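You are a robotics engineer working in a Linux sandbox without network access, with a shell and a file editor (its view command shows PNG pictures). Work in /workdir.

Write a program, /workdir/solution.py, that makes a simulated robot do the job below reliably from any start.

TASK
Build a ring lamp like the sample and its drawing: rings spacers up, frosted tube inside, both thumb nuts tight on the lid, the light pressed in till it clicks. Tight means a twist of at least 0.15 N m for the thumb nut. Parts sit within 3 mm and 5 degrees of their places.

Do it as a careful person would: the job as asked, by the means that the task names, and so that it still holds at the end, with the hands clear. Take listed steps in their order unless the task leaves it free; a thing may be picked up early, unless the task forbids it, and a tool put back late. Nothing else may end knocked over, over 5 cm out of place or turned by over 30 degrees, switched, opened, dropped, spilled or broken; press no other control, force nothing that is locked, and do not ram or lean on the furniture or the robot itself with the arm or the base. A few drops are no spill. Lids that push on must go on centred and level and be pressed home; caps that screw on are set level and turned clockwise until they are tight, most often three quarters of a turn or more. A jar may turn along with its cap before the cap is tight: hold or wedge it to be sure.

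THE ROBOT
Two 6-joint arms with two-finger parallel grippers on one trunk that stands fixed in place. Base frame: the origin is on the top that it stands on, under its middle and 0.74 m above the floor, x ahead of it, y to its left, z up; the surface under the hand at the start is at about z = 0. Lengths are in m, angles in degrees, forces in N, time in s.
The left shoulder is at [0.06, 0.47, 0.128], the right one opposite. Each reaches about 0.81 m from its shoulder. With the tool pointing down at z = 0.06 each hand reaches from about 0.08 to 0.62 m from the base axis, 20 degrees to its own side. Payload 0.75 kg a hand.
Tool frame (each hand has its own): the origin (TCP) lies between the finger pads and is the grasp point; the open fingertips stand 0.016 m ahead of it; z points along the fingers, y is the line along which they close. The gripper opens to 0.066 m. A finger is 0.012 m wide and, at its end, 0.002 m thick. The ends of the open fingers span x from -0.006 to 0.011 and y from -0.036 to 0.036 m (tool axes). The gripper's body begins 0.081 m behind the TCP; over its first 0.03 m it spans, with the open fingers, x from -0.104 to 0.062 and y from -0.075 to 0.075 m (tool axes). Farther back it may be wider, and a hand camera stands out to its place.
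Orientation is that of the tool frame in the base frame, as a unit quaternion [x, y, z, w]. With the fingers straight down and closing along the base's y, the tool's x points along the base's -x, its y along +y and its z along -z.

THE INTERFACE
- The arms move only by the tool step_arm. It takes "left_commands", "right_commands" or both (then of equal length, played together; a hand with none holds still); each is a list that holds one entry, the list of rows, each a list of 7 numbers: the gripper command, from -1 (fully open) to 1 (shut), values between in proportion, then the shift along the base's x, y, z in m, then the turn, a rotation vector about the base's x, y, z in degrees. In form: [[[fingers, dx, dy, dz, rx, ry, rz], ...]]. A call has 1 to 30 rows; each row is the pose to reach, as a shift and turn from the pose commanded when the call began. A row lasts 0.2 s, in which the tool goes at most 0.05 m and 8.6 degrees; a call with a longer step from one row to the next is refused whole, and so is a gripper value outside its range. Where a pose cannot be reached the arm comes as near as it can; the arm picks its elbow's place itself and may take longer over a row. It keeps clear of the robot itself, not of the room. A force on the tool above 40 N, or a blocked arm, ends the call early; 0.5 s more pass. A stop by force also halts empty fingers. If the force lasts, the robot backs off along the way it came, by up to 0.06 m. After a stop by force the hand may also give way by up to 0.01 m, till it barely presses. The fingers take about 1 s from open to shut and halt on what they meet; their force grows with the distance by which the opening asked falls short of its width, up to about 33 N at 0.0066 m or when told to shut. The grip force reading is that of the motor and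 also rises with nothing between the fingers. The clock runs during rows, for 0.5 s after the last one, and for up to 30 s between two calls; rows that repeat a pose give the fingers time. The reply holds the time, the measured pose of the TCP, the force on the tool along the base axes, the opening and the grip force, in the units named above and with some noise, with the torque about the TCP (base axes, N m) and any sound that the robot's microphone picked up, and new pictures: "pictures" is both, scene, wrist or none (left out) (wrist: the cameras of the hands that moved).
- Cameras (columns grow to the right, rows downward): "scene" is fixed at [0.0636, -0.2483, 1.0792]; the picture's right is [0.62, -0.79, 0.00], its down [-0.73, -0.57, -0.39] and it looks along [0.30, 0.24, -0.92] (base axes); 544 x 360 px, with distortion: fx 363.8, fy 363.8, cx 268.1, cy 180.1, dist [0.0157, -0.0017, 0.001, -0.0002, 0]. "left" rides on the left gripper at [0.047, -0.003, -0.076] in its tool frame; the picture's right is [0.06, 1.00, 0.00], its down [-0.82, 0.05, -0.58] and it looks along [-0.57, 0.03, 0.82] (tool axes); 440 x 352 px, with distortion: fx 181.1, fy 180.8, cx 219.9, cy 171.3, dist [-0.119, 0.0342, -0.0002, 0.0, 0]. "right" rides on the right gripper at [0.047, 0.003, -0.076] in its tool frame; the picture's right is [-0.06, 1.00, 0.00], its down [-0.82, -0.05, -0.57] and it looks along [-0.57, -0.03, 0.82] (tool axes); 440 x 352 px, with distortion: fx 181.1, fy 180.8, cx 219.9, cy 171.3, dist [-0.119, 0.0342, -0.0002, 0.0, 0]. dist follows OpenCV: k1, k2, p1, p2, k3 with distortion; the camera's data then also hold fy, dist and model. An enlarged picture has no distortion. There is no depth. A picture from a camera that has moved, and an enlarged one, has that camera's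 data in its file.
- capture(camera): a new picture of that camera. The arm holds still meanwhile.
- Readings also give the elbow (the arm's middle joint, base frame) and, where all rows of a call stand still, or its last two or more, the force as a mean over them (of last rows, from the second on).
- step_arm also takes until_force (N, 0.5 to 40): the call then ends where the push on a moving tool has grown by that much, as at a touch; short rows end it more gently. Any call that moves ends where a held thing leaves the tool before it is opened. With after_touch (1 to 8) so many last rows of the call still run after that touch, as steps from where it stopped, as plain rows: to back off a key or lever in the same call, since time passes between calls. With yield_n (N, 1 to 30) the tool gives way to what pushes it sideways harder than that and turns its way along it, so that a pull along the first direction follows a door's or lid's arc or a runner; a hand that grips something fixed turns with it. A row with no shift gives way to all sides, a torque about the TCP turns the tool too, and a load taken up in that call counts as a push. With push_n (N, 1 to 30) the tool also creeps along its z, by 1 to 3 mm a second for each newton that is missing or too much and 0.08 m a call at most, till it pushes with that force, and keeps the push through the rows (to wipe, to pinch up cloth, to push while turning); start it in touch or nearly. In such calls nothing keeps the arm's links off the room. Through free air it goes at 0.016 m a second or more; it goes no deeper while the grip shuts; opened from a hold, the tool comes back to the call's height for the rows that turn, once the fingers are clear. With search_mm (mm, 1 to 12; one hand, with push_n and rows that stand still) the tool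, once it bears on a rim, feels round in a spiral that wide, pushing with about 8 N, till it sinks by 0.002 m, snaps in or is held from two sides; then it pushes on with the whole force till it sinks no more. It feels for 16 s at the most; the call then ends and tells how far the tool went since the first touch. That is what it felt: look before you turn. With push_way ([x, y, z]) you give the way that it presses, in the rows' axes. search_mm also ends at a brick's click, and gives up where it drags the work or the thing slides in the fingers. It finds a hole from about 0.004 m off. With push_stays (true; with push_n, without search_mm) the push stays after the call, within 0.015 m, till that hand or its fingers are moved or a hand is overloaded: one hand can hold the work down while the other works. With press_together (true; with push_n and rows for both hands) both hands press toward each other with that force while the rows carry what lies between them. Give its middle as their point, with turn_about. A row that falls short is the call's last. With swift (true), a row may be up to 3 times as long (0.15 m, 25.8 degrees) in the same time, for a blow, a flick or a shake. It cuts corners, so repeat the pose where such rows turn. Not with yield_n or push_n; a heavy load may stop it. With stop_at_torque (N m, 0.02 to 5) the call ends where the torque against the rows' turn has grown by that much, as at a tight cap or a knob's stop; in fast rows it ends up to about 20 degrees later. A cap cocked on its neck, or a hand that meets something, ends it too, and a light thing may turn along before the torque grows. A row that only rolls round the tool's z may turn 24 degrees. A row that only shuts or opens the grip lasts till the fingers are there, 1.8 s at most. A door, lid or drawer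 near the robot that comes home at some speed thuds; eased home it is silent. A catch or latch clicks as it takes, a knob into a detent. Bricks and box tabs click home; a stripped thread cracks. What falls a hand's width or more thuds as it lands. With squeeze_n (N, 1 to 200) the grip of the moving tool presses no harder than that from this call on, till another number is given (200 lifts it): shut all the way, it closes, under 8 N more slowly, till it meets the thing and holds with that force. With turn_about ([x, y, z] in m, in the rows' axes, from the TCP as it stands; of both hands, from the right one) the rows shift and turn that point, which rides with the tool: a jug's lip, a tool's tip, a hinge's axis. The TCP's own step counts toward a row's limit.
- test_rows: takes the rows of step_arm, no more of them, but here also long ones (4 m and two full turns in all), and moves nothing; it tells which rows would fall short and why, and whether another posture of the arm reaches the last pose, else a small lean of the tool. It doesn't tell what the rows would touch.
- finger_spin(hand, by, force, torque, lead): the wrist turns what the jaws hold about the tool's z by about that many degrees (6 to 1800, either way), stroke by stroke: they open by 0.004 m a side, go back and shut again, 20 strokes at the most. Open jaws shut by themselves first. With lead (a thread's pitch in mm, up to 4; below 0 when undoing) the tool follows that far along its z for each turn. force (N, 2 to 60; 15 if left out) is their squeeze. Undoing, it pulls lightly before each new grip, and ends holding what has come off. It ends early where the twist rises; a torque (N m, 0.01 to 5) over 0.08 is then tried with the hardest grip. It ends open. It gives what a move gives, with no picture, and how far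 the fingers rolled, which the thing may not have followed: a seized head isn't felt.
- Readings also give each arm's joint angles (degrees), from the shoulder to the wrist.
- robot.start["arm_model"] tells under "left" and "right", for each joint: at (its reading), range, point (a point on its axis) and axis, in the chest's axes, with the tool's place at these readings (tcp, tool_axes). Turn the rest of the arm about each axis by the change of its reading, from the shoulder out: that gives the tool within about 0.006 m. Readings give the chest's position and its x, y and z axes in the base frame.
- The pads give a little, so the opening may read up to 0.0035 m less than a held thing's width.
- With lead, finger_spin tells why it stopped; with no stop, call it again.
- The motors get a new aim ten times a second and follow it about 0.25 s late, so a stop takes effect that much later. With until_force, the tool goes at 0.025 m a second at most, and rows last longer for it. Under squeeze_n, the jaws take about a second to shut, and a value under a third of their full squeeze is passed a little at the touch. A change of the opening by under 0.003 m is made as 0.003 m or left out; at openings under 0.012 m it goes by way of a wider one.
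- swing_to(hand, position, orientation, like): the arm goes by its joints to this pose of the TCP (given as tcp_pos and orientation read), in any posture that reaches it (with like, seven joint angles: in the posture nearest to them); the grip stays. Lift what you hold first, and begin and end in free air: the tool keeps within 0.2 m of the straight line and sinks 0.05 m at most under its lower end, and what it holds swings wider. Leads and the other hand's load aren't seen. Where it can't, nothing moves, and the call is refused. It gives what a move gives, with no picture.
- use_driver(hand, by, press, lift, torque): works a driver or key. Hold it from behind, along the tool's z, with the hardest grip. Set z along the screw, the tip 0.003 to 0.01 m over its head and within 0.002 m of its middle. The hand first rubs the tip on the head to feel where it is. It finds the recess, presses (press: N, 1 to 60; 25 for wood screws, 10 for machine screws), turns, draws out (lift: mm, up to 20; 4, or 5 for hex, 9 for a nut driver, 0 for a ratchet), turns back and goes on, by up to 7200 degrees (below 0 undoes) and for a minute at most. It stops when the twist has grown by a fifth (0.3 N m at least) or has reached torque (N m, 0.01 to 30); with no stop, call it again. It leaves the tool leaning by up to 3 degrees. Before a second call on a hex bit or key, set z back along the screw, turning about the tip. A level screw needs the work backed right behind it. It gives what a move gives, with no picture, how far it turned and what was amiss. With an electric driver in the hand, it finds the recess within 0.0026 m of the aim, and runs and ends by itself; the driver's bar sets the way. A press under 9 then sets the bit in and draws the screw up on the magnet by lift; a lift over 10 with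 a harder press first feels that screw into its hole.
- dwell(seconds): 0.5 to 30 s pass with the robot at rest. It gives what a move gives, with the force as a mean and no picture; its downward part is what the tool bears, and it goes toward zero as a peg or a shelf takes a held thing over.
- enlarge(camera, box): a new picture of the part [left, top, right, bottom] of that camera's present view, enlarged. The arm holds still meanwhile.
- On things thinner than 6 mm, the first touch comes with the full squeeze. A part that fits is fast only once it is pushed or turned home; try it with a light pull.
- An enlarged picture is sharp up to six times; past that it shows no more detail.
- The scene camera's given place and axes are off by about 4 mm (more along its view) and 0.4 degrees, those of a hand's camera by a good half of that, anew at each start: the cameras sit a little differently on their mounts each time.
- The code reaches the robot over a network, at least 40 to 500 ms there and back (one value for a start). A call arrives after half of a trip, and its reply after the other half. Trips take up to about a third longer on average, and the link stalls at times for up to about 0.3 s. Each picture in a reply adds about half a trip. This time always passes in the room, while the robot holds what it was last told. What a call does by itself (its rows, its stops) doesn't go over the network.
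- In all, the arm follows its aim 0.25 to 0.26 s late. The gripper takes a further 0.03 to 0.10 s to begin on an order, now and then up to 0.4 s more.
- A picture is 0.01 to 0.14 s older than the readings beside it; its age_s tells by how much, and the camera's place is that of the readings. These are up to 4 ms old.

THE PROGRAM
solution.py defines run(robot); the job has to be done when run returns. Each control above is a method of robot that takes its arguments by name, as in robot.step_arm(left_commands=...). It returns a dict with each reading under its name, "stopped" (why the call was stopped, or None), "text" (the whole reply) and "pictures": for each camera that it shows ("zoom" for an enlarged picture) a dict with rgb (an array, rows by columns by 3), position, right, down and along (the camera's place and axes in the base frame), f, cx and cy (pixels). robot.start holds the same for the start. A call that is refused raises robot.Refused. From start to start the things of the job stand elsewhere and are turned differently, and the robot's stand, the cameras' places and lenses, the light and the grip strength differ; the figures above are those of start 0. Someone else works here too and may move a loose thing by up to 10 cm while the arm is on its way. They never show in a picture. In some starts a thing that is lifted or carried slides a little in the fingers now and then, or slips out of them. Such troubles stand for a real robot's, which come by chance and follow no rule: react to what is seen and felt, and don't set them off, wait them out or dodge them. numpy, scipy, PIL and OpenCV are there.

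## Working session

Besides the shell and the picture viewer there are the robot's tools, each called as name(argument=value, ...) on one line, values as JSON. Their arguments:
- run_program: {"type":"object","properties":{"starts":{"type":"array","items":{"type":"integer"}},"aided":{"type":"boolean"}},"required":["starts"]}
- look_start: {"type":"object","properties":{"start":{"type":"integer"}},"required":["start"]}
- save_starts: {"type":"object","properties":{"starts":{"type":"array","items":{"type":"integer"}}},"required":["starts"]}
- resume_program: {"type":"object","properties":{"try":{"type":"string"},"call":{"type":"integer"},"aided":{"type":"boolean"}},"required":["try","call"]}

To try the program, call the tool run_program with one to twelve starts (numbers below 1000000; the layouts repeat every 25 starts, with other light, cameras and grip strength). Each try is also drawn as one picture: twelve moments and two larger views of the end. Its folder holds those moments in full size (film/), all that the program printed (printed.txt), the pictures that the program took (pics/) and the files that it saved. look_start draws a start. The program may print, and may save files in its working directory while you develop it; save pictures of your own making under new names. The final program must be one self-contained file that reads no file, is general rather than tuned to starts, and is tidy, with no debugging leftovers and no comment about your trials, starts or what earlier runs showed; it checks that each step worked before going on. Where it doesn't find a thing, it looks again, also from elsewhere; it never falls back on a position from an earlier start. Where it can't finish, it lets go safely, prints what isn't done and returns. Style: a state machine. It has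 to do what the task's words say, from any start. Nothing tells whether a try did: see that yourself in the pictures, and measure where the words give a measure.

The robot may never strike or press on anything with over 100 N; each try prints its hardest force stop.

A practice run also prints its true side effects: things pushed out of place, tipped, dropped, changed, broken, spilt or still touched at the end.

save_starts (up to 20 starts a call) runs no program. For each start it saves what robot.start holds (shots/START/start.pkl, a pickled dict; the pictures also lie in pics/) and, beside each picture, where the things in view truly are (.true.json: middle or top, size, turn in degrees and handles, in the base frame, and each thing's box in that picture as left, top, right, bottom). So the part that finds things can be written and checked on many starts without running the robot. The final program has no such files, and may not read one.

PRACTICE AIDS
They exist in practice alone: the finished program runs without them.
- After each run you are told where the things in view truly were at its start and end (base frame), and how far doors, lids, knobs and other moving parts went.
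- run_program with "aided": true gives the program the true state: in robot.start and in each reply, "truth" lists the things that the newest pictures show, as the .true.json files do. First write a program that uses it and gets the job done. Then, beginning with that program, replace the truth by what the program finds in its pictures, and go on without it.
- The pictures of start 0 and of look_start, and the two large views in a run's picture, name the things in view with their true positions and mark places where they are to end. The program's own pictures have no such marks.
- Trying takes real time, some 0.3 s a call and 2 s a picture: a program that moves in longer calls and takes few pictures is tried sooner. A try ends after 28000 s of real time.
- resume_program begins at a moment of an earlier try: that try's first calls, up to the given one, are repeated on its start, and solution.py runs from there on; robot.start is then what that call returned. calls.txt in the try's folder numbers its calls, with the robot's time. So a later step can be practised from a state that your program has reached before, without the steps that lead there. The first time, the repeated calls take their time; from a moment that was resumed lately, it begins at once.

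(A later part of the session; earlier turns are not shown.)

```bash
cd /workdir; cat src/p2_vision.py
```

```text
# ------------------------------------------------------------------ pictures

MAT_COLOUR = np.array([0.835, 1.0, 0.78])


def loft(*sections):
    """The corners of a convex body, from sections given as (z, x span, y span)."""
    return np.array([(x, y, z) for z, xs, ys in sections for x in xs for y in ys])


FINGER_PARTS = [loft((0.0175, (-0.007, 0.007), (-0.001, 0.003)), (-0.06, (-0.022, 0.0235), (0.001, 0.026))),
                loft((-0.045, (-0.02, 0.026), (0.018, 0.045)), (-0.07, (-0.02, 0.026), (0.001, 0.045)))]


def white_balance(rgb):
    """Gains for the three colours that give the mat its usual hue."""
    pixels = cv2.blur(rgb, (3, 3)).reshape(-1, 3).astype(float)
    mat = pixels[(pixels[:, 1] > pixels[:, 0] + 5) & (pixels[:, 1] > np.maximum(pixels[:, 2], 45))]
    if len(mat) < 2000:
        return np.ones(3)
    return MAT_COLOUR / np.median(mat / mat[:, 1:2], axis=0)


def ramp(values, low, high):
    return np.clip((values - low) / (high - low), 0, 1)


class View:
    """A picture with its lens, the pose it was taken from and what its colours suggest."""

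    def __init__(self, picture, pose, gains):
        self.pose = pose
        self.focal = np.array([picture["f"], picture.get("fy", picture["f"])])
        self.centre = np.array([picture["cx"], picture["cy"]]) - 0.5
        self.distortion = np.array(picture.get("dist", np.zeros(5)), float)
        self.rgb = (picture["rgb"] * gains).astype(np.float32)
        self.size = np.array(self.rgb.shape[1::-1])
        self.clear = np.ones(self.rgb.shape[:2], np.float32)
        self.bloom = 0.0
        self.layers = {}

    def layer(self, name):
        if name not in self.layers:
            r, g, b = cv2.split(cv2.GaussianBlur(self.rgb, (0, 0), 0.6))
            warm, blue = np.log((r + 4) / (g + 4)), np.log((b + 4) / (g + 4))
            green = ramp(-warm, 0.04, 0.11) * ramp(-blue, 0.04, 0.11) * ramp(blue, -0.6, -0.45)
            glow = r - 0.4 * g - 0.4 * b
            self.layers[name] = {
                "glow": lambda: glow,
                "amber": lambda: r - 2 * b,
                "blue": lambda: b,
                "dark": lambda: -g,
                "rim": lambda: ramp(b / np.maximum(cv2.morphologyEx(b, cv2.MORPH_OPEN, np.ones((7, 7))), 8), 1.05, 1.2)
                * ramp(blue, -0.33, -0.23) * (1 - green),
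                "wood": lambda: ramp(warm - blue, 0.3, 0.45) * ramp(warm, -0.04, 0.03) * ramp(r, 45, 65) * ramp(
                    glow / np.maximum(cv2.dilate(glow, np.ones((5, 5))), 1), 0.35, 0.6),
                "mat": lambda: green,
                "brass": lambda: ramp(warm, -0.06, 0.0) * ramp(r, 50, 70) * np.maximum(
                    ramp(-blue, 0.4, 0.6), ramp(r, 215, 240)),
                "grey": lambda: (1 - green) * ramp(blue, -0.3, -0.2),
                "spot": lambda: ramp(r / np.maximum(cv2.morphologyEx(r, cv2.MORPH_OPEN, self.probe()), 8), 1.2, 1.45),
            }[name]().astype(np.float32)
        return self.layers[name]

    def probe(self):
        """A patch somewhat wider than the pale spot on the light."""
        width = int(np.clip(0.02 * self.focal[0] / max(self.pose.p[2] - LIGHT_HEIGHT, 0.05), 5, 60)) | 1
        return np.ones((width, width), np.uint8)

    def project(self, points, pose=None):
        pose = pose or self.pose
        local = (np.asarray(points) - pose.p) @ pose.R
        flat = local[..., :2] / np.maximum(local[..., 2:], 0.2 * np.linalg.norm(local, axis=-1, keepdims=True))
        r2 = (flat ** 2).sum(-1, keepdims=True)
        k1, k2, p1, p2, k3 = self.distortion
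        skew = 2 * flat.prod(-1, keepdims=True) * (p1, p2) + (r2 + 2 * flat ** 2) * (p2, p1)
        return (flat * (1 + r2 * (k1 + r2 * (k2 + r2 * k3))) + skew) * self.focal + self.centre

    def rays(self, pixels):
        matrix = np.array([[self.focal[0], 0, self.centre[0]], [0, self.focal[1], self.centre[1]], [0, 0, 1]])
        flat = cv2.undistortPoints(np.asarray(pixels, float).reshape(-1, 1, 2), matrix, self.distortion)[:, 0]
        return np.c_[flat, np.ones(len(flat))]

    def sample(self, image, pixels):
        return ndimage.map_coordinates(image, np.moveaxis(pixels[..., ::-1], -1, 0), order=1)

    def hide(self, points):
        """Leave out the part of the picture that a convex thing covers."""
        hull = cv2.convexHull(np.clip(self.project(points), -9999, 9999).astype(np.int32))
        cv2.fillConvexPoly(self.clear, hull, 0.0)

    def hide_fingers(self, tool, opening):
        for part, side in itertools.product(FINGER_PARTS, (-1, 1)):
            self.hide(tool.place((part + (0, opening / 2, 0)) * (1, side, 1)))

    def trace(self, outline, pose, layer, reach):
        """Find the edges near an outline at which the layer falls off outward."""
        points, outward, along = pose.place(outline[0]), outline[1] @ pose.R.T, outline[2] @ pose.R.T
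        pixels = self.project(points)
        normals = unit((self.project(points + 1e-4 * along) - pixels)[:, ::-1] * (1, -1))
        normals *= np.sign(((self.project(points + 1e-4 * outward) - pixels) * normals).sum(1))[:, None]
        steps = np.arange(-np.ceil(reach) - 1.5, np.ceil(reach) + 1.6, 0.5)
        lines = pixels[:, None] + normals[:, None] * steps[:, None]
        profile = self.sample(self.layer(layer), lines)
        drop, steps = profile[:, :-4] - profile[:, 4:], steps[2:-2]
        best = 1 + np.argmax((drop * np.exp(-0.3 * (steps / reach) ** 2))[:, 1:-1], axis=1)
        before, peak, after = (drop[np.arange(len(best)), best + k] for k in (-1, 0, 1))
        offsets = steps[best] + 0.25 * np.clip((after - before) / np.maximum(2 * peak - before - after, 1e-6), -2, 2)
        seen = self.sample(self.clear, lines).min(axis=1) > 0.9
        found = seen & (peak > 9) & (peak >= np.maximum(before, after))
        return Edges(outline[0][found], (pixels + normals * offsets[:, None])[found], normals[found], seen.sum())


@dataclass
class Edges:
    """Points of an outline, and the picture's edges that were found for them."""
    points: np.ndarray
    pixels: np.ndarray
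    normals: np.ndarray
    seen: int

    def misses(self, view, pose, camera=None):
        return ((view.project(pose.place(self.points), camera) - self.pixels) * self.normals).sum(1)


# ------------------------------------------------------------------ outlines

def circle(radius, count, centre=(0, 0, 0), hole=False):
    """An outline: points, the way out of the material at each, and the edge's direction."""
    angles = np.arange(count) * 2 * np.pi / count
    out = np.c_[np.cos(angles), np.sin(angles), np.zeros(count)]
    return np.array([centre + radius * out, -out if hole else out, cross(UP, out)])


def joined(*outlines):
    return np.concatenate(outlines, axis=1)


def bore_of(kind):
    return LID_BORE if kind == "lid" else RING_BORE


def plate_outline(kind, holes=False):
    """The upper face of a ring or the lid. Its rod holes lie on the x axis."""
    parts = [circle(PLATE_RADIUS[kind], 72), circle(bore_of(kind), 48, hole=True)]
    if holes:
        parts += [circle(HOLE_RADIUS, 16, (side * ROD_OFFSET, 0, 0), hole=True) for side in (-1, 1)]
    return joined(*parts)


def rod_outline(camera, floor=0.0, inner=-1.0, outer=BASE_RADIUS):
    """The rods' sides, as far as a camera sees them against the plate at the height floor above the base."""
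    heights = np.arange(floor + 0.003, ROD_TOP - BASE_TOP - 0.001, 0.0015)
    parts = []
    for rod, side in itertools.product((-1, 1), repeat=2):
        axis = heights[:, None] * UP + (rod * ROD_OFFSET, 0, 0)
        across = side * unit(cross(UP, axis - camera))
        points = axis + 1.1 * ROD_RADIUS * across
        behind = camera + (points - camera) * (camera[2] - floor) / np.maximum(camera[2] - points[:, 2:], 1e-3)
        radius = np.hypot(behind[:, 0], behind[:, 1])
        backed = (radius > inner + 0.004) & (radius < outer - 0.004)
        parts.append(np.array([points, -across, 0 * points + UP])[:, backed])
    return joined(*parts)


def base_outline(camera):
    return joined(circle(BASE_RADIUS, 72), rod_outline(camera))


def drum_outline(camera, radius, height):
    """What a camera sees of the border of a cylinder whose top lies at the origin."""
    rim = circle(radius, 48)
    far = ((camera - rim[0]) * rim[1]).sum(1) < 0
    foot = rim[:, ~far] - np.array([height * UP, 0 * UP, 0 * UP])[:, None]
    if far.all():
        return rim
    depths = np.linspace(0.1, 0.9, int(height / 0.003))[:, None] * height * UP
    spread = np.arccos(radius / np.hypot(*camera[:2]))
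    outs = [heading(np.arctan2(camera[1], camera[0]) + side * spread) for side in (-1, 1)]
    return joined(rim[:, far], foot, *[[radius * out - depths, 0 * depths + out, 0 * depths + UP] for out in outs])


def tube_outline(camera):
    return joined(drum_outline(camera, TUBE_RADIUS, TUBE_LENGTH), circle(TUBE_BORE, 48, hole=True))


def nut_outline(camera):
    return joined(circle(NUT_RADIUS, 48), circle(ROD_RADIUS, 24, hole=True))


def light_outline(camera):
    head = drum_outline(camera + 0.001 * UP, LIGHT_RADIUS, LIGHT_HEAD - 0.001)
    head[0] -= 0.001 * UP
    return joined(head, circle(LIGHT_SPOT, 32, hole=True))


def jacobian_of(function, count, step=1e-6):
    base = function(np.zeros(count))
    return base, np.transpose([(function(step * e) - base) / step for e in np.eye(count)])


@dataclass
class Fit:
    pose: Pose
    share: float
    count: int


def fit_pose(views, outline, pose, spread, layer="glow", reach=0.004):
    """Move a pose until its outline lies on the pictures' edges.

    spread tells how far it may go along and about the base axes; reach, how far
    from the outline the first edges are sought. The outline may be a function of
    the camera's place in the thing's own axes. Each of several views may be a little off by itself.
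    """
    start, slack = pose, np.zeros((len(views), 3))
    spread = np.r_[spread, 0.3, np.full(slack.size, 0.001 if len(views) > 1 else 1e-6)]
    for narrowing in (1, 0.6, 0.3, 0.15, 0.05, 0.05):
        traced = []
        for view, shift in zip(views, slack):
            width = max(2.0, narrowing * reach * view.focal[0] / np.linalg.norm(view.pose.p - pose.p))
            shape = outline(pose.inverse().place(view.pose.p)) if callable(outline) else outline
            traced.append((view, shift, view.trace(shape, pose.shifted(shift), layer, width), width))
        scale = np.array([0.25 * width for _, _, edges, width in traced for _ in edges.points])
        if len(scale) < 8:
            return Fit(pose, 0.0, 0)
        misses, J = jacobian_of(lambda x: np.concatenate(
            [e.misses(v, pose.nudged(x).shifted(shift)) + v.bloom + x[6] for v, shift, e, _ in traced]), 7)
        J = np.c_[J, block_diag(*np.split(J[:, :3], np.cumsum([len(e.points) for _, _, e, _ in traced])[:-1]))]
        moved, step = np.r_[start.twist_to(pose), 0, slack.ravel()], np.zeros(len(spread))
        for _ in range(5):
            weights = 1 / (1 + ((misses + J @ step) / scale) ** 2) ** 2 / scale ** 2
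            step = -np.linalg.solve((J.T * weights) @ J + np.diag(spread ** -2),
                                    (J.T * weights) @ misses + moved / spread ** 2)
        pose, slack = pose.nudged(step), slack + step[7:].reshape(-1, 3)
    good = int((np.abs(misses + J @ step) < 0.8).sum())
    return Fit(pose, good / max(1, sum(e.seen for _, _, e, _ in traced)), good)


FLAT = np.array([0.02, 0.02, 1e-6, 1e-6, 1e-6, 1e-6])
FLAT_TURNING = np.array([0.02, 0.02, 1e-6, 1e-6, 1e-6, 0.2])
FREE = np.array([0.02, 0.02, 0.02, 0.2, 0.2, 0.2])


def hole_yaw(views, pose):
    """The turn of a plate about its own axis that puts its rod holes on two dark spots."""
    angles = np.arange(180) * DEG
    ring = np.stack([ROD_OFFSET * np.c_[np.cos(angles + a), np.sin(angles + a), 0 * angles] for a in (0, np.pi)])
    spot, around = circle(0.55 * HOLE_RADIUS, 8)[0], circle(1.7 * HOLE_RADIUS, 12)[0]
    total, weight = np.zeros((2, 180)), np.full((2, 180), 1e-6)
    for view in views:
        inner, outer = (view.project(pose.place(ring[:, :, None] + s)) for s in (spot, around))
        seen = view.sample(view.clear, outer).min(-1) > 0.9
        face = np.percentile(view.sample(view.layer("glow"), outer), 25, axis=-1)
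        total += seen * (1 - np.percentile(view.sample(view.layer("glow"), inner), 80, axis=-1)
                         / np.maximum(face, 20)) * (face > 20)
        weight += seen
    score = ndimage.gaussian_filter1d((total / weight).sum(0), 1.5, mode="wrap")
    return angles[np.argmax(score)], score.max() / 2


def rod_yaw(views, pose):
    """The turn of the base that puts its rods on two dark lines."""
    def darkness(angle):
        turned, drops = pose @ level(0, 0, 0, angle), []
        for view in views:
            points, inward, _ = rod_outline(turned.inverse().place(view.pose.p))
            beside, on = (view.project(turned.place(points + k * ROD_RADIUS * inward)) for k in (-0.8, 1))
            drops.append((view.sample(view.layer("glow"), beside) - view.sample(view.layer("glow"), on))
                         * (view.sample(view.clear, on) > 0.9))
        return np.concatenate(drops).sum()

    return max(np.arange(0, 180, 2) * DEG, key=darkness)


# ----------------------------------------------------------------- detection

CELL = 0.002
AREA = (0.04, 0.70, -0.66, 0.68)


def plate_zones(kind, top=PLATE_THICKNESS):
    inner, outer = bore_of(kind), PLATE_RADIUS[kind]
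    return [("wood", False, top, 0, inner - 0.004), ("wood", True, top, inner + 0.002, inner + 0.008),
            ("wood", True, top, outer - 0.006, outer - 0.002), ("wood", False, top, outer + 0.002, outer + 0.006)]


# Each kind is a set of bands round its middle: (layer, expected there, height, inner radius, outer radius).
# The first band lies on the thing's top.
PATTERNS = {kind: plate_zones(kind) for kind in PLATE_RADIUS}
PATTERNS["base"] = [("wood", True, BASE_TOP, 0, 0.022), ("wood", True, BASE_TOP, 0.044, 0.053),
                    ("wood", False, BASE_TOP, 0.059, 0.065)]
PATTERNS["nut"] = [("brass", True, NUT_HEIGHT, 0.005, 0.0095), ("brass", False, NUT_HEIGHT, 0.016, 0.021),
                   ("mat", True, NUT_HEIGHT, 0.022, 0.03)]
PATTERNS["light"] = [("grey", True, LIGHT_HEIGHT, 0, 0.015), ("spot", True, LIGHT_HEIGHT, 0, 0.004),
                     ("spot", False, LIGHT_HEIGHT, 0.01, 0.014), ("mat", True, LIGHT_HEIGHT, 0.026, 0.036)]
PATTERNS["tube"] = [("rim", True, TUBE_LENGTH, 0.0217, 0.0237), ("rim", False, TUBE_LENGTH, 0, 0.017),
                    ("grey", True, 0.09, 0, 0.018), ("grey", True, 0.03, 0, 0.018)]


def band(inner, outer):
    half = int(outer / CELL) + 1
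    radius = np.hypot(*np.mgrid[-half:half + 1, -half:half + 1]) * CELL
    kernel = ((radius >= inner) & (radius <= outer)).astype(np.float32)
    return kernel / kernel.sum()


def top_view(views, layer, height, area):
    """A layer of the pictures laid on a level plane, and how well each cell was seen."""
    x, y = np.meshgrid(np.arange(area[0], area[1], CELL), np.arange(area[2], area[3], CELL), indexing="ij")
    cells = np.stack([x, y, np.full_like(x, height)], -1)
    total, weight = np.zeros(x.shape, np.float32), np.zeros(x.shape, np.float32)
    for view in views:
        pixels = view.project(cells).astype(np.float32)
        steep = unit(view.pose.p - cells)[..., 2]
        seen = cv2.remap(view.clear, pixels, None, cv2.INTER_LINEAR) * ramp(steep, 0.5, 1.0) ** 2
        total += seen * cv2.remap(view.layer(layer), pixels, None, cv2.INTER_LINEAR)
        weight += seen
    return total / np.maximum(weight, 1e-6), (weight > 0.003).astype(np.float32)


def detect(views, kinds, area=AREA, least=0.6):
    """The things of these kinds in the pictures, best first, as (score, kind, pose of the top)."""
    maps, found = {}, []
    for kind in kinds:
        scores = []
        for layer, expected, height, inner, outer in PATTERNS[kind]:
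            if (layer, height) not in maps:
                maps[layer, height] = top_view(views, layer, height, area)
            image, seen = maps[layer, height]
            cover = cv2.filter2D(seen, -1, band(inner, outer), borderType=cv2.BORDER_CONSTANT)
            mean = cv2.filter2D(image * seen, -1, band(inner, outer), borderType=cv2.BORDER_CONSTANT)
            mean /= np.maximum(cover, 1e-3)
            scores.append((mean if expected else 1 - mean) * (cover > 0.55))
        score = 0.7 * np.min(scores, axis=0) + 0.3 * np.mean(scores, axis=0)
        for i, j in np.argwhere((score > least) & (score == ndimage.maximum_filter(score, 9))):
            top = level(area[0] + i * CELL, area[2] + j * CELL, PATTERNS[kind][0][2])
            found.append((float(score[i, j]), kind, top))
    kept = []
    for candidate in sorted(found, key=lambda c: -c[0]):
        if all(apart(candidate[2].p, other[2].p) > 0.022 for other in kept):
            kept.append(candidate)
    return kept


def around(point, radius):
    return point[0] - radius, point[0] + radius, point[1] - radius, point[1] + radius


# --------------------------------------------------------------- calibration

def levelled(view):
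    """The camera's pose, tipped so that the rings' bores come out round and of the right size."""
    mask = (view.layer("wood") > 0.5).astype(np.uint8)
    contours, family = cv2.findContours(mask, cv2.RETR_CCOMP, cv2.CHAIN_APPROX_NONE)
    bores = [c[:, 0] for c, f in zip(contours, family[0] if contours else []) if f[3] >= 0 and len(c) > 40]
    bores = [view.rays(c[::len(c) // 20]) for c in bores if view.sample(view.clear, c).min() > 0.9]

    def score(pose):
        total = 0.0
        for rays in bores:
            rays = rays @ pose.R.T
            if unit(rays)[:, 2].max() > -0.4:
                continue
            points = rays[:, :2] / rays[:, 2:] * (PLATE_THICKNESS - pose.p[2])
            middle = np.linalg.lstsq(np.c_[2 * points, np.ones(len(points))], (points ** 2).sum(1), rcond=None)[0]
            misfit = np.mean((np.linalg.norm(points - middle[:2], axis=1) - RING_BORE - 0.0005) ** 2)
            total += 1 / (1 + misfit / 0.0012 ** 2)
        return total

    best = view.pose
    for step, span in ((3 * DEG, 4), (DEG, 2), (0.3 * DEG, 2)):
        tips = itertools.product(np.arange(-span, span + 1) * step, repeat=2)
        best = max((best.nudged(np.array([0, 0, 0, a, b, 0])) for a, b in tips), key=score)
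    return best


@dataclass
class Sighting:
    """A calibration picture: whose it is, the joint readings, and the edges of each landmark in it."""
    chain: Chain
    q: np.ndarray
    view: View
    edges: dict


def adjust(chains, sightings, landmarks, tolerance):
    """One step of fitting the arms' errors and the landmarks' places to all edges at once."""
    size = len(Chain.SPREAD)
    spread = np.r_[np.tile(Chain.SPREAD, len(chains)), np.full(2 * len(landmarks), 0.1)]
    H = np.diag(spread ** -2)
    g = np.r_[np.concatenate([c.errors for c in chains]), np.zeros(2 * len(landmarks))] / spread ** 2
    slack = np.diag(np.repeat([0.0002, 0.03 * DEG], 3) ** -2)
    for s in sightings:
        chain, load = s.chain, s.chain.load(s.q)
        camera = chain.actual(s.q) @ chain.lens()
        _, motion = jacobian_of(lambda e: camera.twist_to(
            chain.actual(s.q, chain.errors + e, load) @ chain.lens(chain.errors + e)), size)
        first = size * chains.index(chain)
        local_H, local_g = np.zeros((len(g) + 6,) * 2), np.zeros(len(g) + 6)
        for index, edges in s.edges.items():
            misses, J = jacobian_of(lambda x: edges.misses(s.view, landmarks[index][1], camera.nudged(x)), 6)
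            misses = misses + chain.errors[Chain.BLOOM]
            rows = np.zeros((len(misses), len(local_g)))
            rows[:, first:first + size], rows[:, first + Chain.BLOOM], rows[:, -6:] = J @ motion, 1, J
            column = size * len(chains) + 2 * index
            rows[:, column:column + 2] = -J[:, :2]
            weights = 1 / (1 + (misses / tolerance) ** 2) ** 2 / tolerance ** 2
            local_H += (rows.T * weights) @ rows
            local_g += (rows.T * weights) @ misses
        give = local_H[:-6, -6:] @ np.linalg.inv(local_H[-6:, -6:] + slack)
        H += local_H[:-6, :-6] - give @ local_H[-6:, :-6]
        g += local_g[:-6] - give @ local_g[-6:]
    step = -np.linalg.solve(H * np.outer(spread, spread), g * spread) * spread
    for k, chain in enumerate(chains):
        chain.errors = chain.errors + step[k * size:(k + 1) * size]
    for index, (_, pose) in enumerate(landmarks):
        pose.p[:2] += step[size * len(chains) + 2 * index:][:2]
    for s in sightings:
        s.view.pose, s.view.bloom = s.chain.actual(s.q) @ s.chain.lens(), s.chain.errors[Chain.BLOOM]


def calibrate(chains, sightings):
    """Learn the arms' errors from pictures of the rings. Returns the share of edges that then fit."""
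    bore = circle(RING_BORE, 48, hole=True)
    for rough in (True, False):
        landmarks = []
        for s in sightings:
            s.edges = {}
            if rough:
                s.view.pose = levelled(s.view)
            for _, kind, pose in detect([s.view], RING_RADIUS, around(s.view.pose.p, 0.4), 0.75):
                outline = bore if rough else plate_outline(kind)
                fit = fit_pose([s.view], outline, pose, FLAT)
                near = [i for i, (k, p) in enumerate(landmarks)
                        if apart(p.p, fit.pose.p) < (0.08 if k == kind else 0.045)]
                if fit.count > 20:
                    landmarks += [] if near else [(kind, fit.pose)]
                    s.edges[near[0] if near else len(landmarks) - 1] = s.view.trace(outline, fit.pose, "glow", 3)
        for tolerance in (40, 20, 10, 5, 3, 2, 1):
            adjust(chains, sightings, landmarks, tolerance)
    return refine(chains, sightings)


def refine(chains, sightings):
    """Improve a rough calibration with all rings in all pictures."""
    landmarks = [(kind, pose) for _, kind, pose in detect([s.view for s in sightings], PLATE_RADIUS, least=0.75)]
    for reach, tolerance in ((4, 1.5), (3, 0.7), (2, 0.4), (2, 0.4)):
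        for s in sightings:
            s.edges = {i: s.view.trace(plate_outline(kind), pose, "glow", reach)
                       for i, (kind, pose) in enumerate(landmarks) if unit(s.view.pose.p - pose.p)[2] > 0.55}
            s.edges = {i: e for i, e in s.edges.items() if len(e.points) > 30}
        adjust(chains, sightings, landmarks, tolerance)
    shares = []
    for chain in chains:
        misses = [e.misses(s.view, landmarks[i][1]) + s.view.bloom
                  for s in sightings if s.chain is chain for i, e in s.edges.items()]
        shares.append(np.mean(np.abs(np.concatenate(misses)) < 0.5) if len(misses) > 8 else 0.0)
    return min(shares)
```

```bash
cd /workdir; cat src/p3_arm.py
```

```text
# -------------------------------------------------------------------- motion

SAFE_HEIGHT, TURNING_X = 0.2, 0.41


class Setback(Exception):
    """A step did not go as it should."""


def eased(count):
    """Shares of a way, from rest to rest."""
    return (1 - np.cos(np.pi * np.arange(1, count + 1) / count)) / 2


class Arm:
    """Moves one arm to real poses, allowing for its errors and its sag."""

    SAG = np.array([0, 0.17, 0.17, 0.2, 0.2, 0]) * DEG

    def __init__(self, robot, hand):
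        self.robot, self.hand = robot, hand
        self.side = 1 if hand == "left" else -1
        self.chain = Chain(robot.start, hand)
        self.gains = white_balance(robot.start["pictures"][hand]["rgb"])
        self.grip = -1.0
        self.read(robot.start)
        self.goal = self.q
        self.aim = self.aim_for(self.q)

    def read(self, reply):
        rough = np.array(reply[f"{self.hand}_joint angles"])[JOINTS] * DEG
        self.q = self.chain.solve(read_pose(reply, self.hand), rough, self.chain.nominal, False)[0]
        self.opening = reply[f"{self.hand}_gripper_width"]
        self.force = np.array(reply[f"{self.hand}_wrist_force"])
        self.reply = reply

    @property
    def tool(self):
        return self.chain.actual(self.q)

    def station(self, x, y, z, yaw=0, roll=0, pitch=0):
        """A pose of the tool on this arm's own side, with its angles in degrees."""
        turns = turn((0, pitch * DEG, 0)) @ turn((roll * self.side * DEG, 0, 0)) @ turn(yaw * self.side * DEG * UP)
        return Pose((x, y * self.side, z), turns @ DOWN)

    def joints(self, target):
        q = self.chain.joints_for(target)
        if q is None:
            raise Setback(f"a place is out of the {self.hand} arm's reach")
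        return q

    def aim_for(self, q):
        """The pose to command so that the arm sags to these joint angles."""
        return self.chain.nominal(q - self.SAG * self.chain.load(q))

    def play(self, aims, **options):
        """Command these poses one after another. Tells whether a twist that was watched for ended them."""
        aims = list(aims)
        while aims:
            rows, origin = [], self.aim
            while aims and len(rows) < 30 and np.linalg.norm(origin.twist_to(self.aim)[3:]) < 150 * DEG:
                step = self.aim.twist_to(aims[0])
                excess = max(np.linalg.norm(step[:3]) / 0.048, np.linalg.norm(step[3:]) / (8.4 * DEG))
                self.aim = aims.pop(0) if excess <= 1 else self.aim.nudged(step / np.ceil(excess))
                twist = origin.twist_to(self.aim)
                rows.append([float(v) for v in (self.grip, *twist[:3], *twist[3:] / DEG)])
            chosen = {name: value for name, value in options.items() if name != "pictures" or not aims}
            self.read(self.robot.step_arm(**{f"{self.hand}_commands": [rows]}, **chosen))
            if self.reply["stopped"]:
                self.goal, self.aim = self.q, self.aim_for(self.q)
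                note("stop", self.reply["stopped"])  # dev
                if "stop_at_torque" in options and "torque" in self.reply["stopped"]:
                    return True
                raise Setback(f"the {self.hand} arm stopped: {self.reply['stopped']}")
        return False

    def way_to(self, target, speed, start):
        """Joint angles, one set for each row, that take the tool straight to a target."""
        first, end = self.chain.actual(start), self.joints(target)
        rows = max(np.linalg.norm(target.p - first.p) / (0.2 * speed), np.abs(end - start).max() / (5 * DEG))
        way = []
        for share in eased(int(rows) + 2) if rows > 0.02 else [1]:
            q = start + share * (end - start)
            pose = Pose(first.p + share * (target.p - first.p), self.chain.actual(q).R)
            way.append(self.chain.solve(pose, q)[0])
        return way

    def move(self, *targets, speed=0.15, rest=1, **options):
        way = [self.goal]
        for target in targets:
            way += self.way_to(target, speed, way[-1])
        self.goal = way[-1]
        self.play([self.aim_for(q) for q in way[1:] + rest * way[-1:]], **options)

    def travel(self, *targets, **options):
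        """Move high over the bench, and turn only well in front of the drawing and the sample."""
        ends = (self.chain.actual(self.goal), targets[0])
        self.move(*[Pose((TURNING_X, *end.p[1:]), end.R) for end in ends if end.p[0] > TURNING_X], *targets, **options)

    def settle(self, target, tolerance, tries=5):
        """Correct the aim until the tool stands at the target."""
        for _ in range(tries):
            miss = self.tool.twist_to(target)
            if np.hypot(*miss[:2]) < tolerance and abs(miss[2]) < tolerance:
                break
            self.play([self.aim.nudged(0.8 * miss)] * 2)

    def slide(self, shift, step=0.004, rest=1, **options):
        """Shift the present aim along a straight line."""
        count = int(np.linalg.norm(shift) / step) + 1
        start, first, aims = self.goal, self.chain.actual(self.goal), []
        for share in np.arange(1, count + 1) / count:
            self.goal = self.chain.solve(first.shifted(share * np.array(shift)), self.goal, bounded=False)[0]
            aims.append(self.aim.nudged(self.aim_for(start).twist_to(self.aim_for(self.goal))))
        self.play(aims + rest * aims[-1:], **options)

    def roll(self, angle, step=8 * DEG, sink=0.0, **options):
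        """Roll the wrist to this angle, counted clockwise, with the rest of the arm at ease where it stands."""
        start, end = self.q, self.chain.solve(self.tool.shifted(-sink * UP), self.q, bounded=False)[0]
        end[5] = angle * np.sign(self.chain.axes[5] @ self.chain.tool.R[:, 2])
        shares = np.linspace(0, 1, int(abs(end[5] - start[5]) / step) + 2)
        self.goal = end
        return self.play([self.aim_for(start + share * (end - start)) for share in [*shares[1:], 1, 1]], **options)

    def swing(self, goal):
        """Go to joint angles by an absolute command, which also tells what the arm's present aim is."""
        aim = self.aim_for(goal)
        self.read(self.robot.swing_to(
            hand=self.hand, position=aim.p.tolist(), orientation=Rotation.from_matrix(aim.R).as_quat().tolist(),
            like=np.insert(goal / DEG, 2, 0).tolist()))
        self.goal, self.aim = goal, aim

    def ask_opening(self, opening):
        """Set the opening that the fingers take with the next move."""
        self.grip = float(np.clip(1 - 2 * opening / FULL_OPENING, -1, 1))

    def set_fingers(self, opening, rows=6, **options):
        self.ask_opening(opening)
        self.play([self.aim] * rows, **options)

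    def view(self):
        """The picture that came with the last reply."""
        view = View(self.reply["pictures"][self.hand], self.tool @ self.chain.lens(), self.gains)
        view.bloom, view.tool, view.q = self.chain.errors[Chain.BLOOM], self.tool, self.q
        view.hide_fingers(view.tool, self.opening)
        return view

    def look(self):
        self.play([self.aim], pictures="wrist")
        if self.hand not in self.reply["pictures"]:  # dev
            note("no picture at rest"); self.reply["pictures"] = self.robot.capture(camera=self.hand)["pictures"]  # dev
        return self.view()

    def look_from(self, *poses):
        self.travel(*poses, rest=3, pictures="wrist")
        return self.view()
```

```bash
cd /workdir; cat src/p4_plan.py
```

```text
# ------------------------------------------------------------ parts and places

@dataclass(eq=False)
class Part:
    """A thing of some kind, and the pose of its top."""
    kind: str
    pose: Pose


def outline_of(kind):
    """A kind's outline, and the layer of the picture in which it shows."""
    if kind in PLATE_RADIUS:
        return plate_outline(kind, holes=True), "glow"
    return {"base": (base_outline, "glow"), "tube": (tube_outline, "blue"),
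            "nut": (nut_outline, "amber"), "light": (light_outline, "dark")}[kind]


def fit_part(views, kind, pose, spread, reach=0.004):
    outline, layer = outline_of(kind)
    return fit_pose(views, outline, pose, spread, layer, reach)


def fit_held(view, kind, pose, reach=0.004):
    """The pose of a part in the fingers. The tube's lean is told by its far end, seen through it."""
    turning = 0.1 if kind in PLATE_RADIUS else 1e-6
    top = fit_part([view], kind, pose, [0.01, 0.01, 0.005, turning, turning, turning], reach)
    if kind != "tube":
        return top
    foot = fit_pose([view], circle(TUBE_BORE, 48, hole=True), top.pose @ level(0, 0, -TUBE_LENGTH), FLAT, "dark", 3 * reach)
    axes = turn(cross(top.pose.R[:, 2], unit(top.pose.p - foot.pose.p))) @ top.pose.R
    note("foot", round(foot.share, 2))  # dev
    return Fit(Pose(top.pose.p, axes), top.share, top.count) if foot.share > 0.55 else top


# The lamp's parts in their order, in the axes of the base's top. The rods lie on its x axis.
ROD_LENGTH = ROD_TOP - BASE_TOP
LID_TOP = len(RING_ORDER) * RING_PITCH + PLATE_THICKNESS
STEPS = [*(Part(kind, level(0, 0, i * RING_PITCH + PLATE_THICKNESS)) for i, kind in enumerate(RING_ORDER)),
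         Part("tube", level(0, 0, TUBE_LENGTH)),
         Part("lid", level(0, 0, LID_TOP)),
         *(Part("nut", level(side * ROD_OFFSET, 0, LID_TOP + NUT_HEIGHT)) for side in (1, -1)),
         Part("light", level(0, 0, LID_TOP + LIGHT_HEAD))]


def mouth_of(step):
    """The pose in which a part just touches what it goes onto or into."""
    floor = {"tube": LID_TOP - RING_PITCH, "light": LID_TOP}.get(step.kind, ROD_LENGTH)
    return level(*step.pose.p[:2], floor + HEIGHT[step.kind])


def drum_points(radius, height, step=0.004):
    """Points on the top and the side of a cylinder whose top lies at the origin."""
    rings = [(r, 0) for r in np.arange(step / 2, radius, step)] + [(radius, z) for z in np.arange(0, height, step)]
    return np.concatenate([circle(r, int(2 * np.pi * r / step) + 3, -z * UP)[0] for r, z in rings])


def points_of(part):
    points = drum_points(RADIUS[part.kind], HEIGHT[part.kind])
    if part.kind == "base":
        rod = drum_points(ROD_RADIUS, ROD_LENGTH)
        points = np.concatenate([points] + [rod + (side * ROD_OFFSET, 0, ROD_LENGTH) for side in (-1, 1)])
    return part.pose.place(points)


def fixture_points():
    """The front of the drawing, its stand and the sample, and the robot's own posts."""
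    y, z = np.mgrid[-0.25:0.42:0.008, 0:0.4:0.008].reshape(2, -1)
    card = y > -0.03
    front = np.c_[np.where(card, 0.543 + 0.45 * np.maximum(z - 0.09, 0), 0.555), y, z]
    feet = (np.abs(y - 0.04) < 0.02) | (np.abs(y - 0.35) < 0.02)
    posts = [drum_points(radius, height, 0.008) + (x, y, height) for x, y, radius, height in (
        (0, 0, 0.06, 0.4), (0.06, 0.47, 0.06, 0.17), (0.06, -0.47, 0.06, 0.17),
        (0.06, 0.47, 0.1, 0.02), (0.06, -0.47, 0.1, 0.02))]
    return np.concatenate([front[np.where(card, feet | (z > 0.075), z < 0.24)], *posts])


FIXTURES = fixture_points()


# ------------------------------------------------------------------- planning

HOVER = 0.04


def block(x, y, z):
    return loft((z[0], x, y), (z[1], x, y))


HAND_BODY = [block((-0.023, 0.023), (-0.078, 0.078), (-0.073, -0.1)),
             block((0.02, 0.065), (-0.012, 0.012), (-0.072, -0.095)),
             block((-0.116, 0), (-0.028, 0.028), (-0.096, -0.142)),
             block((-0.042, 0.042), (-0.042, 0.042), (-0.1, -0.23))]


class Shape:
    """Convex bodies that move with the tool."""

    def __init__(self, bodies):
        self.faces = [np.unique(ConvexHull(body).equations.round(6), axis=0) for body in bodies]
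        corners = np.concatenate(bodies)
        self.low, self.high = corners.min(0) - 0.02, corners.max(0) + 0.02

    @classmethod
    def of_hand(cls, opening):
        return cls(HAND_BODY + [(part + (0, opening / 2, 0)) * (1, side, 1)
                                for part in FINGER_PARTS for side in (-1, 1)])

    @classmethod
    def of_part(cls, kind, held):
        rim = circle(RADIUS[kind], 16)[0]
        return cls([held.place(np.concatenate([rim, rim - HEIGHT[kind] * UP]))])

    def clearance(self, way, points):
        """How near the bodies come to the points on a way of straight lines (0.02 m at most)."""
        least = 0.02
        for start, end in zip(way, way[1:] or way):
            for place in np.linspace(start.p, end.p, int(np.linalg.norm(end.p - start.p) / 0.015) + 2):
                local = (points - place) @ start.R
                local = local[((local > self.low) & (local < self.high)).all(1)]
                for faces in self.faces if len(local) else []:
                    least = min(least, (local @ faces[:, :3].T + faces[:, 3]).max(1).min())
                if least < 0:
                    return least
        return least


@dataclass
class Grasp:
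    """The tool's pose in a part's axes, the width that it grips, and how little it is liked."""
    tool: Pose
    width: float
    cost: float

    @property
    def opening(self):
        return min(self.width + 0.018, FULL_OPENING)


def leaning(lean):
    """The tool's axes, closing along x and leaning about it, and how far its tips then reach below the TCP."""
    return turn((lean, 0, 0)) @ turn(np.pi / 2 * UP) @ DOWN, FINGERTIP * np.cos(lean) + 0.006 * abs(np.sin(lean))


def grasps_for(kind):
    """Plates are taken by their wall, best astride a rod hole; the other parts from outside."""
    grasps = []
    if kind in PLATE_RADIUS:
        inner, outer = bore_of(kind), PLATE_RADIUS[kind]
        for angle, flip, lean in itertools.product(range(-75, 91, 15), (0, np.pi), range(-40, 41, 10)):
            axes, tips = leaning(lean * DEG)
            tool = Pose((0, -(FINGERTIP - 0.004) * axes[1, 2], tips - PLATE_THICKNESS + 0.001), axes)
            tool = level(0, 0, 0, angle * DEG) @ level((inner + outer) / 2, 0, 0, flip) @ tool
            grasps.append(Grasp(tool, outer - inner, abs(angle) / 60 + (lean / 20) ** 2))
    else:
        depth, liked = {"tube": (0.018, -30), "nut": (0.0135, 0), "light": (0.017, 0)}[kind]
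        for lean in range(-45, 46, 5):
            axes, tips = leaning(lean * DEG)
            tool = Pose((0, -(axes @ (PAD_MIDDLE, 0, FINGERTIP - 0.008))[1], tips - depth), axes)
            grasps.append(Grasp(tool, 2 * RADIUS[kind], ((lean - liked) / 15) ** 2))
    return sorted(grasps, key=lambda grasp: grasp.cost)


def turns_of(kind, pose):
    """The poses of a part that look alike."""
    return [pose @ level(0, 0, 0, angle * DEG) for angle in range(0, 360, 180 if kind in PLATE_RADIUS else 15)]


def raised(pose, height):
    return Pose((*pose.p[:2], max(height, pose.p[2])), pose.R)


def strain(arm, poses):
    """How awkward the arm stands in these poses; infinite where it can't."""
    worst = 0.0
    for pose in poses:
        q = arm.chain.joints_for(pose)
        if q is None:
            return np.inf
        worst = max(worst, (max(50 * DEG - q[2], 0) / (25 * DEG)) ** 2 + 0.3 * (q[5] / np.pi) ** 2 + (q[3] / 2) ** 2)
    return worst


def crowding(gap):
    return np.inf if gap < 0.002 else 2 * (max(0.012 - gap, 0) / 0.01) ** 2


@dataclass
class Route:
    """Where a part lies or goes, the tool's way from there up to a safe height, and its cost."""
    pose: Pose
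    way: list
    cost: float


def route_from_bench(arm, kind, poses, grasp, obstacles):
    """The best way to take a part off the bench with this grasp, or to set it down there."""
    hand, load = Shape.of_hand(grasp.opening), Shape.of_part(kind, grasp.tool.inverse())
    obstacles = obstacles[np.linalg.norm(obstacles - poses[0].p, axis=1) < 0.4]
    best = Route(poses[0], [], np.inf)
    for pose in poses:
        tool = pose @ grasp.tool
        above = tool.shifted(HOVER * UP)
        if tool.place(np.concatenate(HAND_BODY))[:, 2].min() < 0.012 or strain(arm, [above]) >= best.cost:
            continue
        near = crowding(hand.clearance([tool, above], obstacles))
        for pull in (0, 0.025, 0.05, 0.1) if near < best.cost else ():
            back = above.shifted(pull * unit((arm.chain.shoulder - tool.p) * (1, 0.5, 0)))
            way = [back, raised(back, SAFE_HEIGHT + max(tool.p[2] - 0.02, 0))]
            cost = near + 4 * pull + strain(arm, [tool, *way])
            if (cost < best.cost and load.clearance(way, obstacles) > 0.006
                    and hand.clearance([above, *way], obstacles) > 0.006):
                best = Route(pose, way, cost)
    return best


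def route_to_lamp(arm, step, lamp, grasp, obstacles):
    """The best way to bring a part to its place in the lamp with this grasp."""
    hand, best = Shape.of_hand(grasp.width + 0.012), Route(lamp, [], np.inf)
    depth = min(mouth_of(step).p[2] - step.pose.p[2] - 0.008, 0.08 if step.kind == "tube" else 0.02)
    for mouth in turns_of(step.kind, lamp @ mouth_of(step)):
        tool = mouth @ grasp.tool
        way = [tool.shifted(0.025 * UP)]
        cost = strain(arm, way)
        if cost < best.cost:
            cost += crowding(hand.clearance([tool.shifted(-depth * UP), tool], obstacles))
        if cost < best.cost:
            best = Route(mouth, way, cost)
    return best


@dataclass
class Plan:
    arm: Arm
    part: Part
    grasp: Grasp
    source: Route
    target: Route

    @property
    def cost(self):
        return self.grasp.cost + self.source.cost + self.target.cost


def upright_over(arm, point, contact):
    """The most upright pose within easy reach that brings a point of the tool to a point of the room."""
    bearing = np.arctan2(*(point - arm.chain.shoulder)[1::-1])
    axes = [turn(bearing * UP) @ turn((0, -lean * DEG, 0)) @ DOWN for lean in range(0, 30, 2)]
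    poses = [Pose(point - R @ contact, R) for R in axes]
    return min(poses, key=lambda pose: strain(arm, [pose.shifted(0.03 * UP)]) + pose.tilt / (8 * DEG))


def viewpoint(arm, point, azimuth, tip, distance):
    """The tool's pose that shows a point clear of the fingers, seen from this bearing and this far off the vertical."""
    axes = turn(azimuth * UP) @ turn((0, tip - 22 * DEG, 0)) @ turn(np.pi * UP) @ DOWN
    camera = point + distance * (np.sin(tip) * heading(azimuth) + np.cos(tip) * UP)
    return Pose(camera - axes @ arm.chain.mount.p, axes)
```

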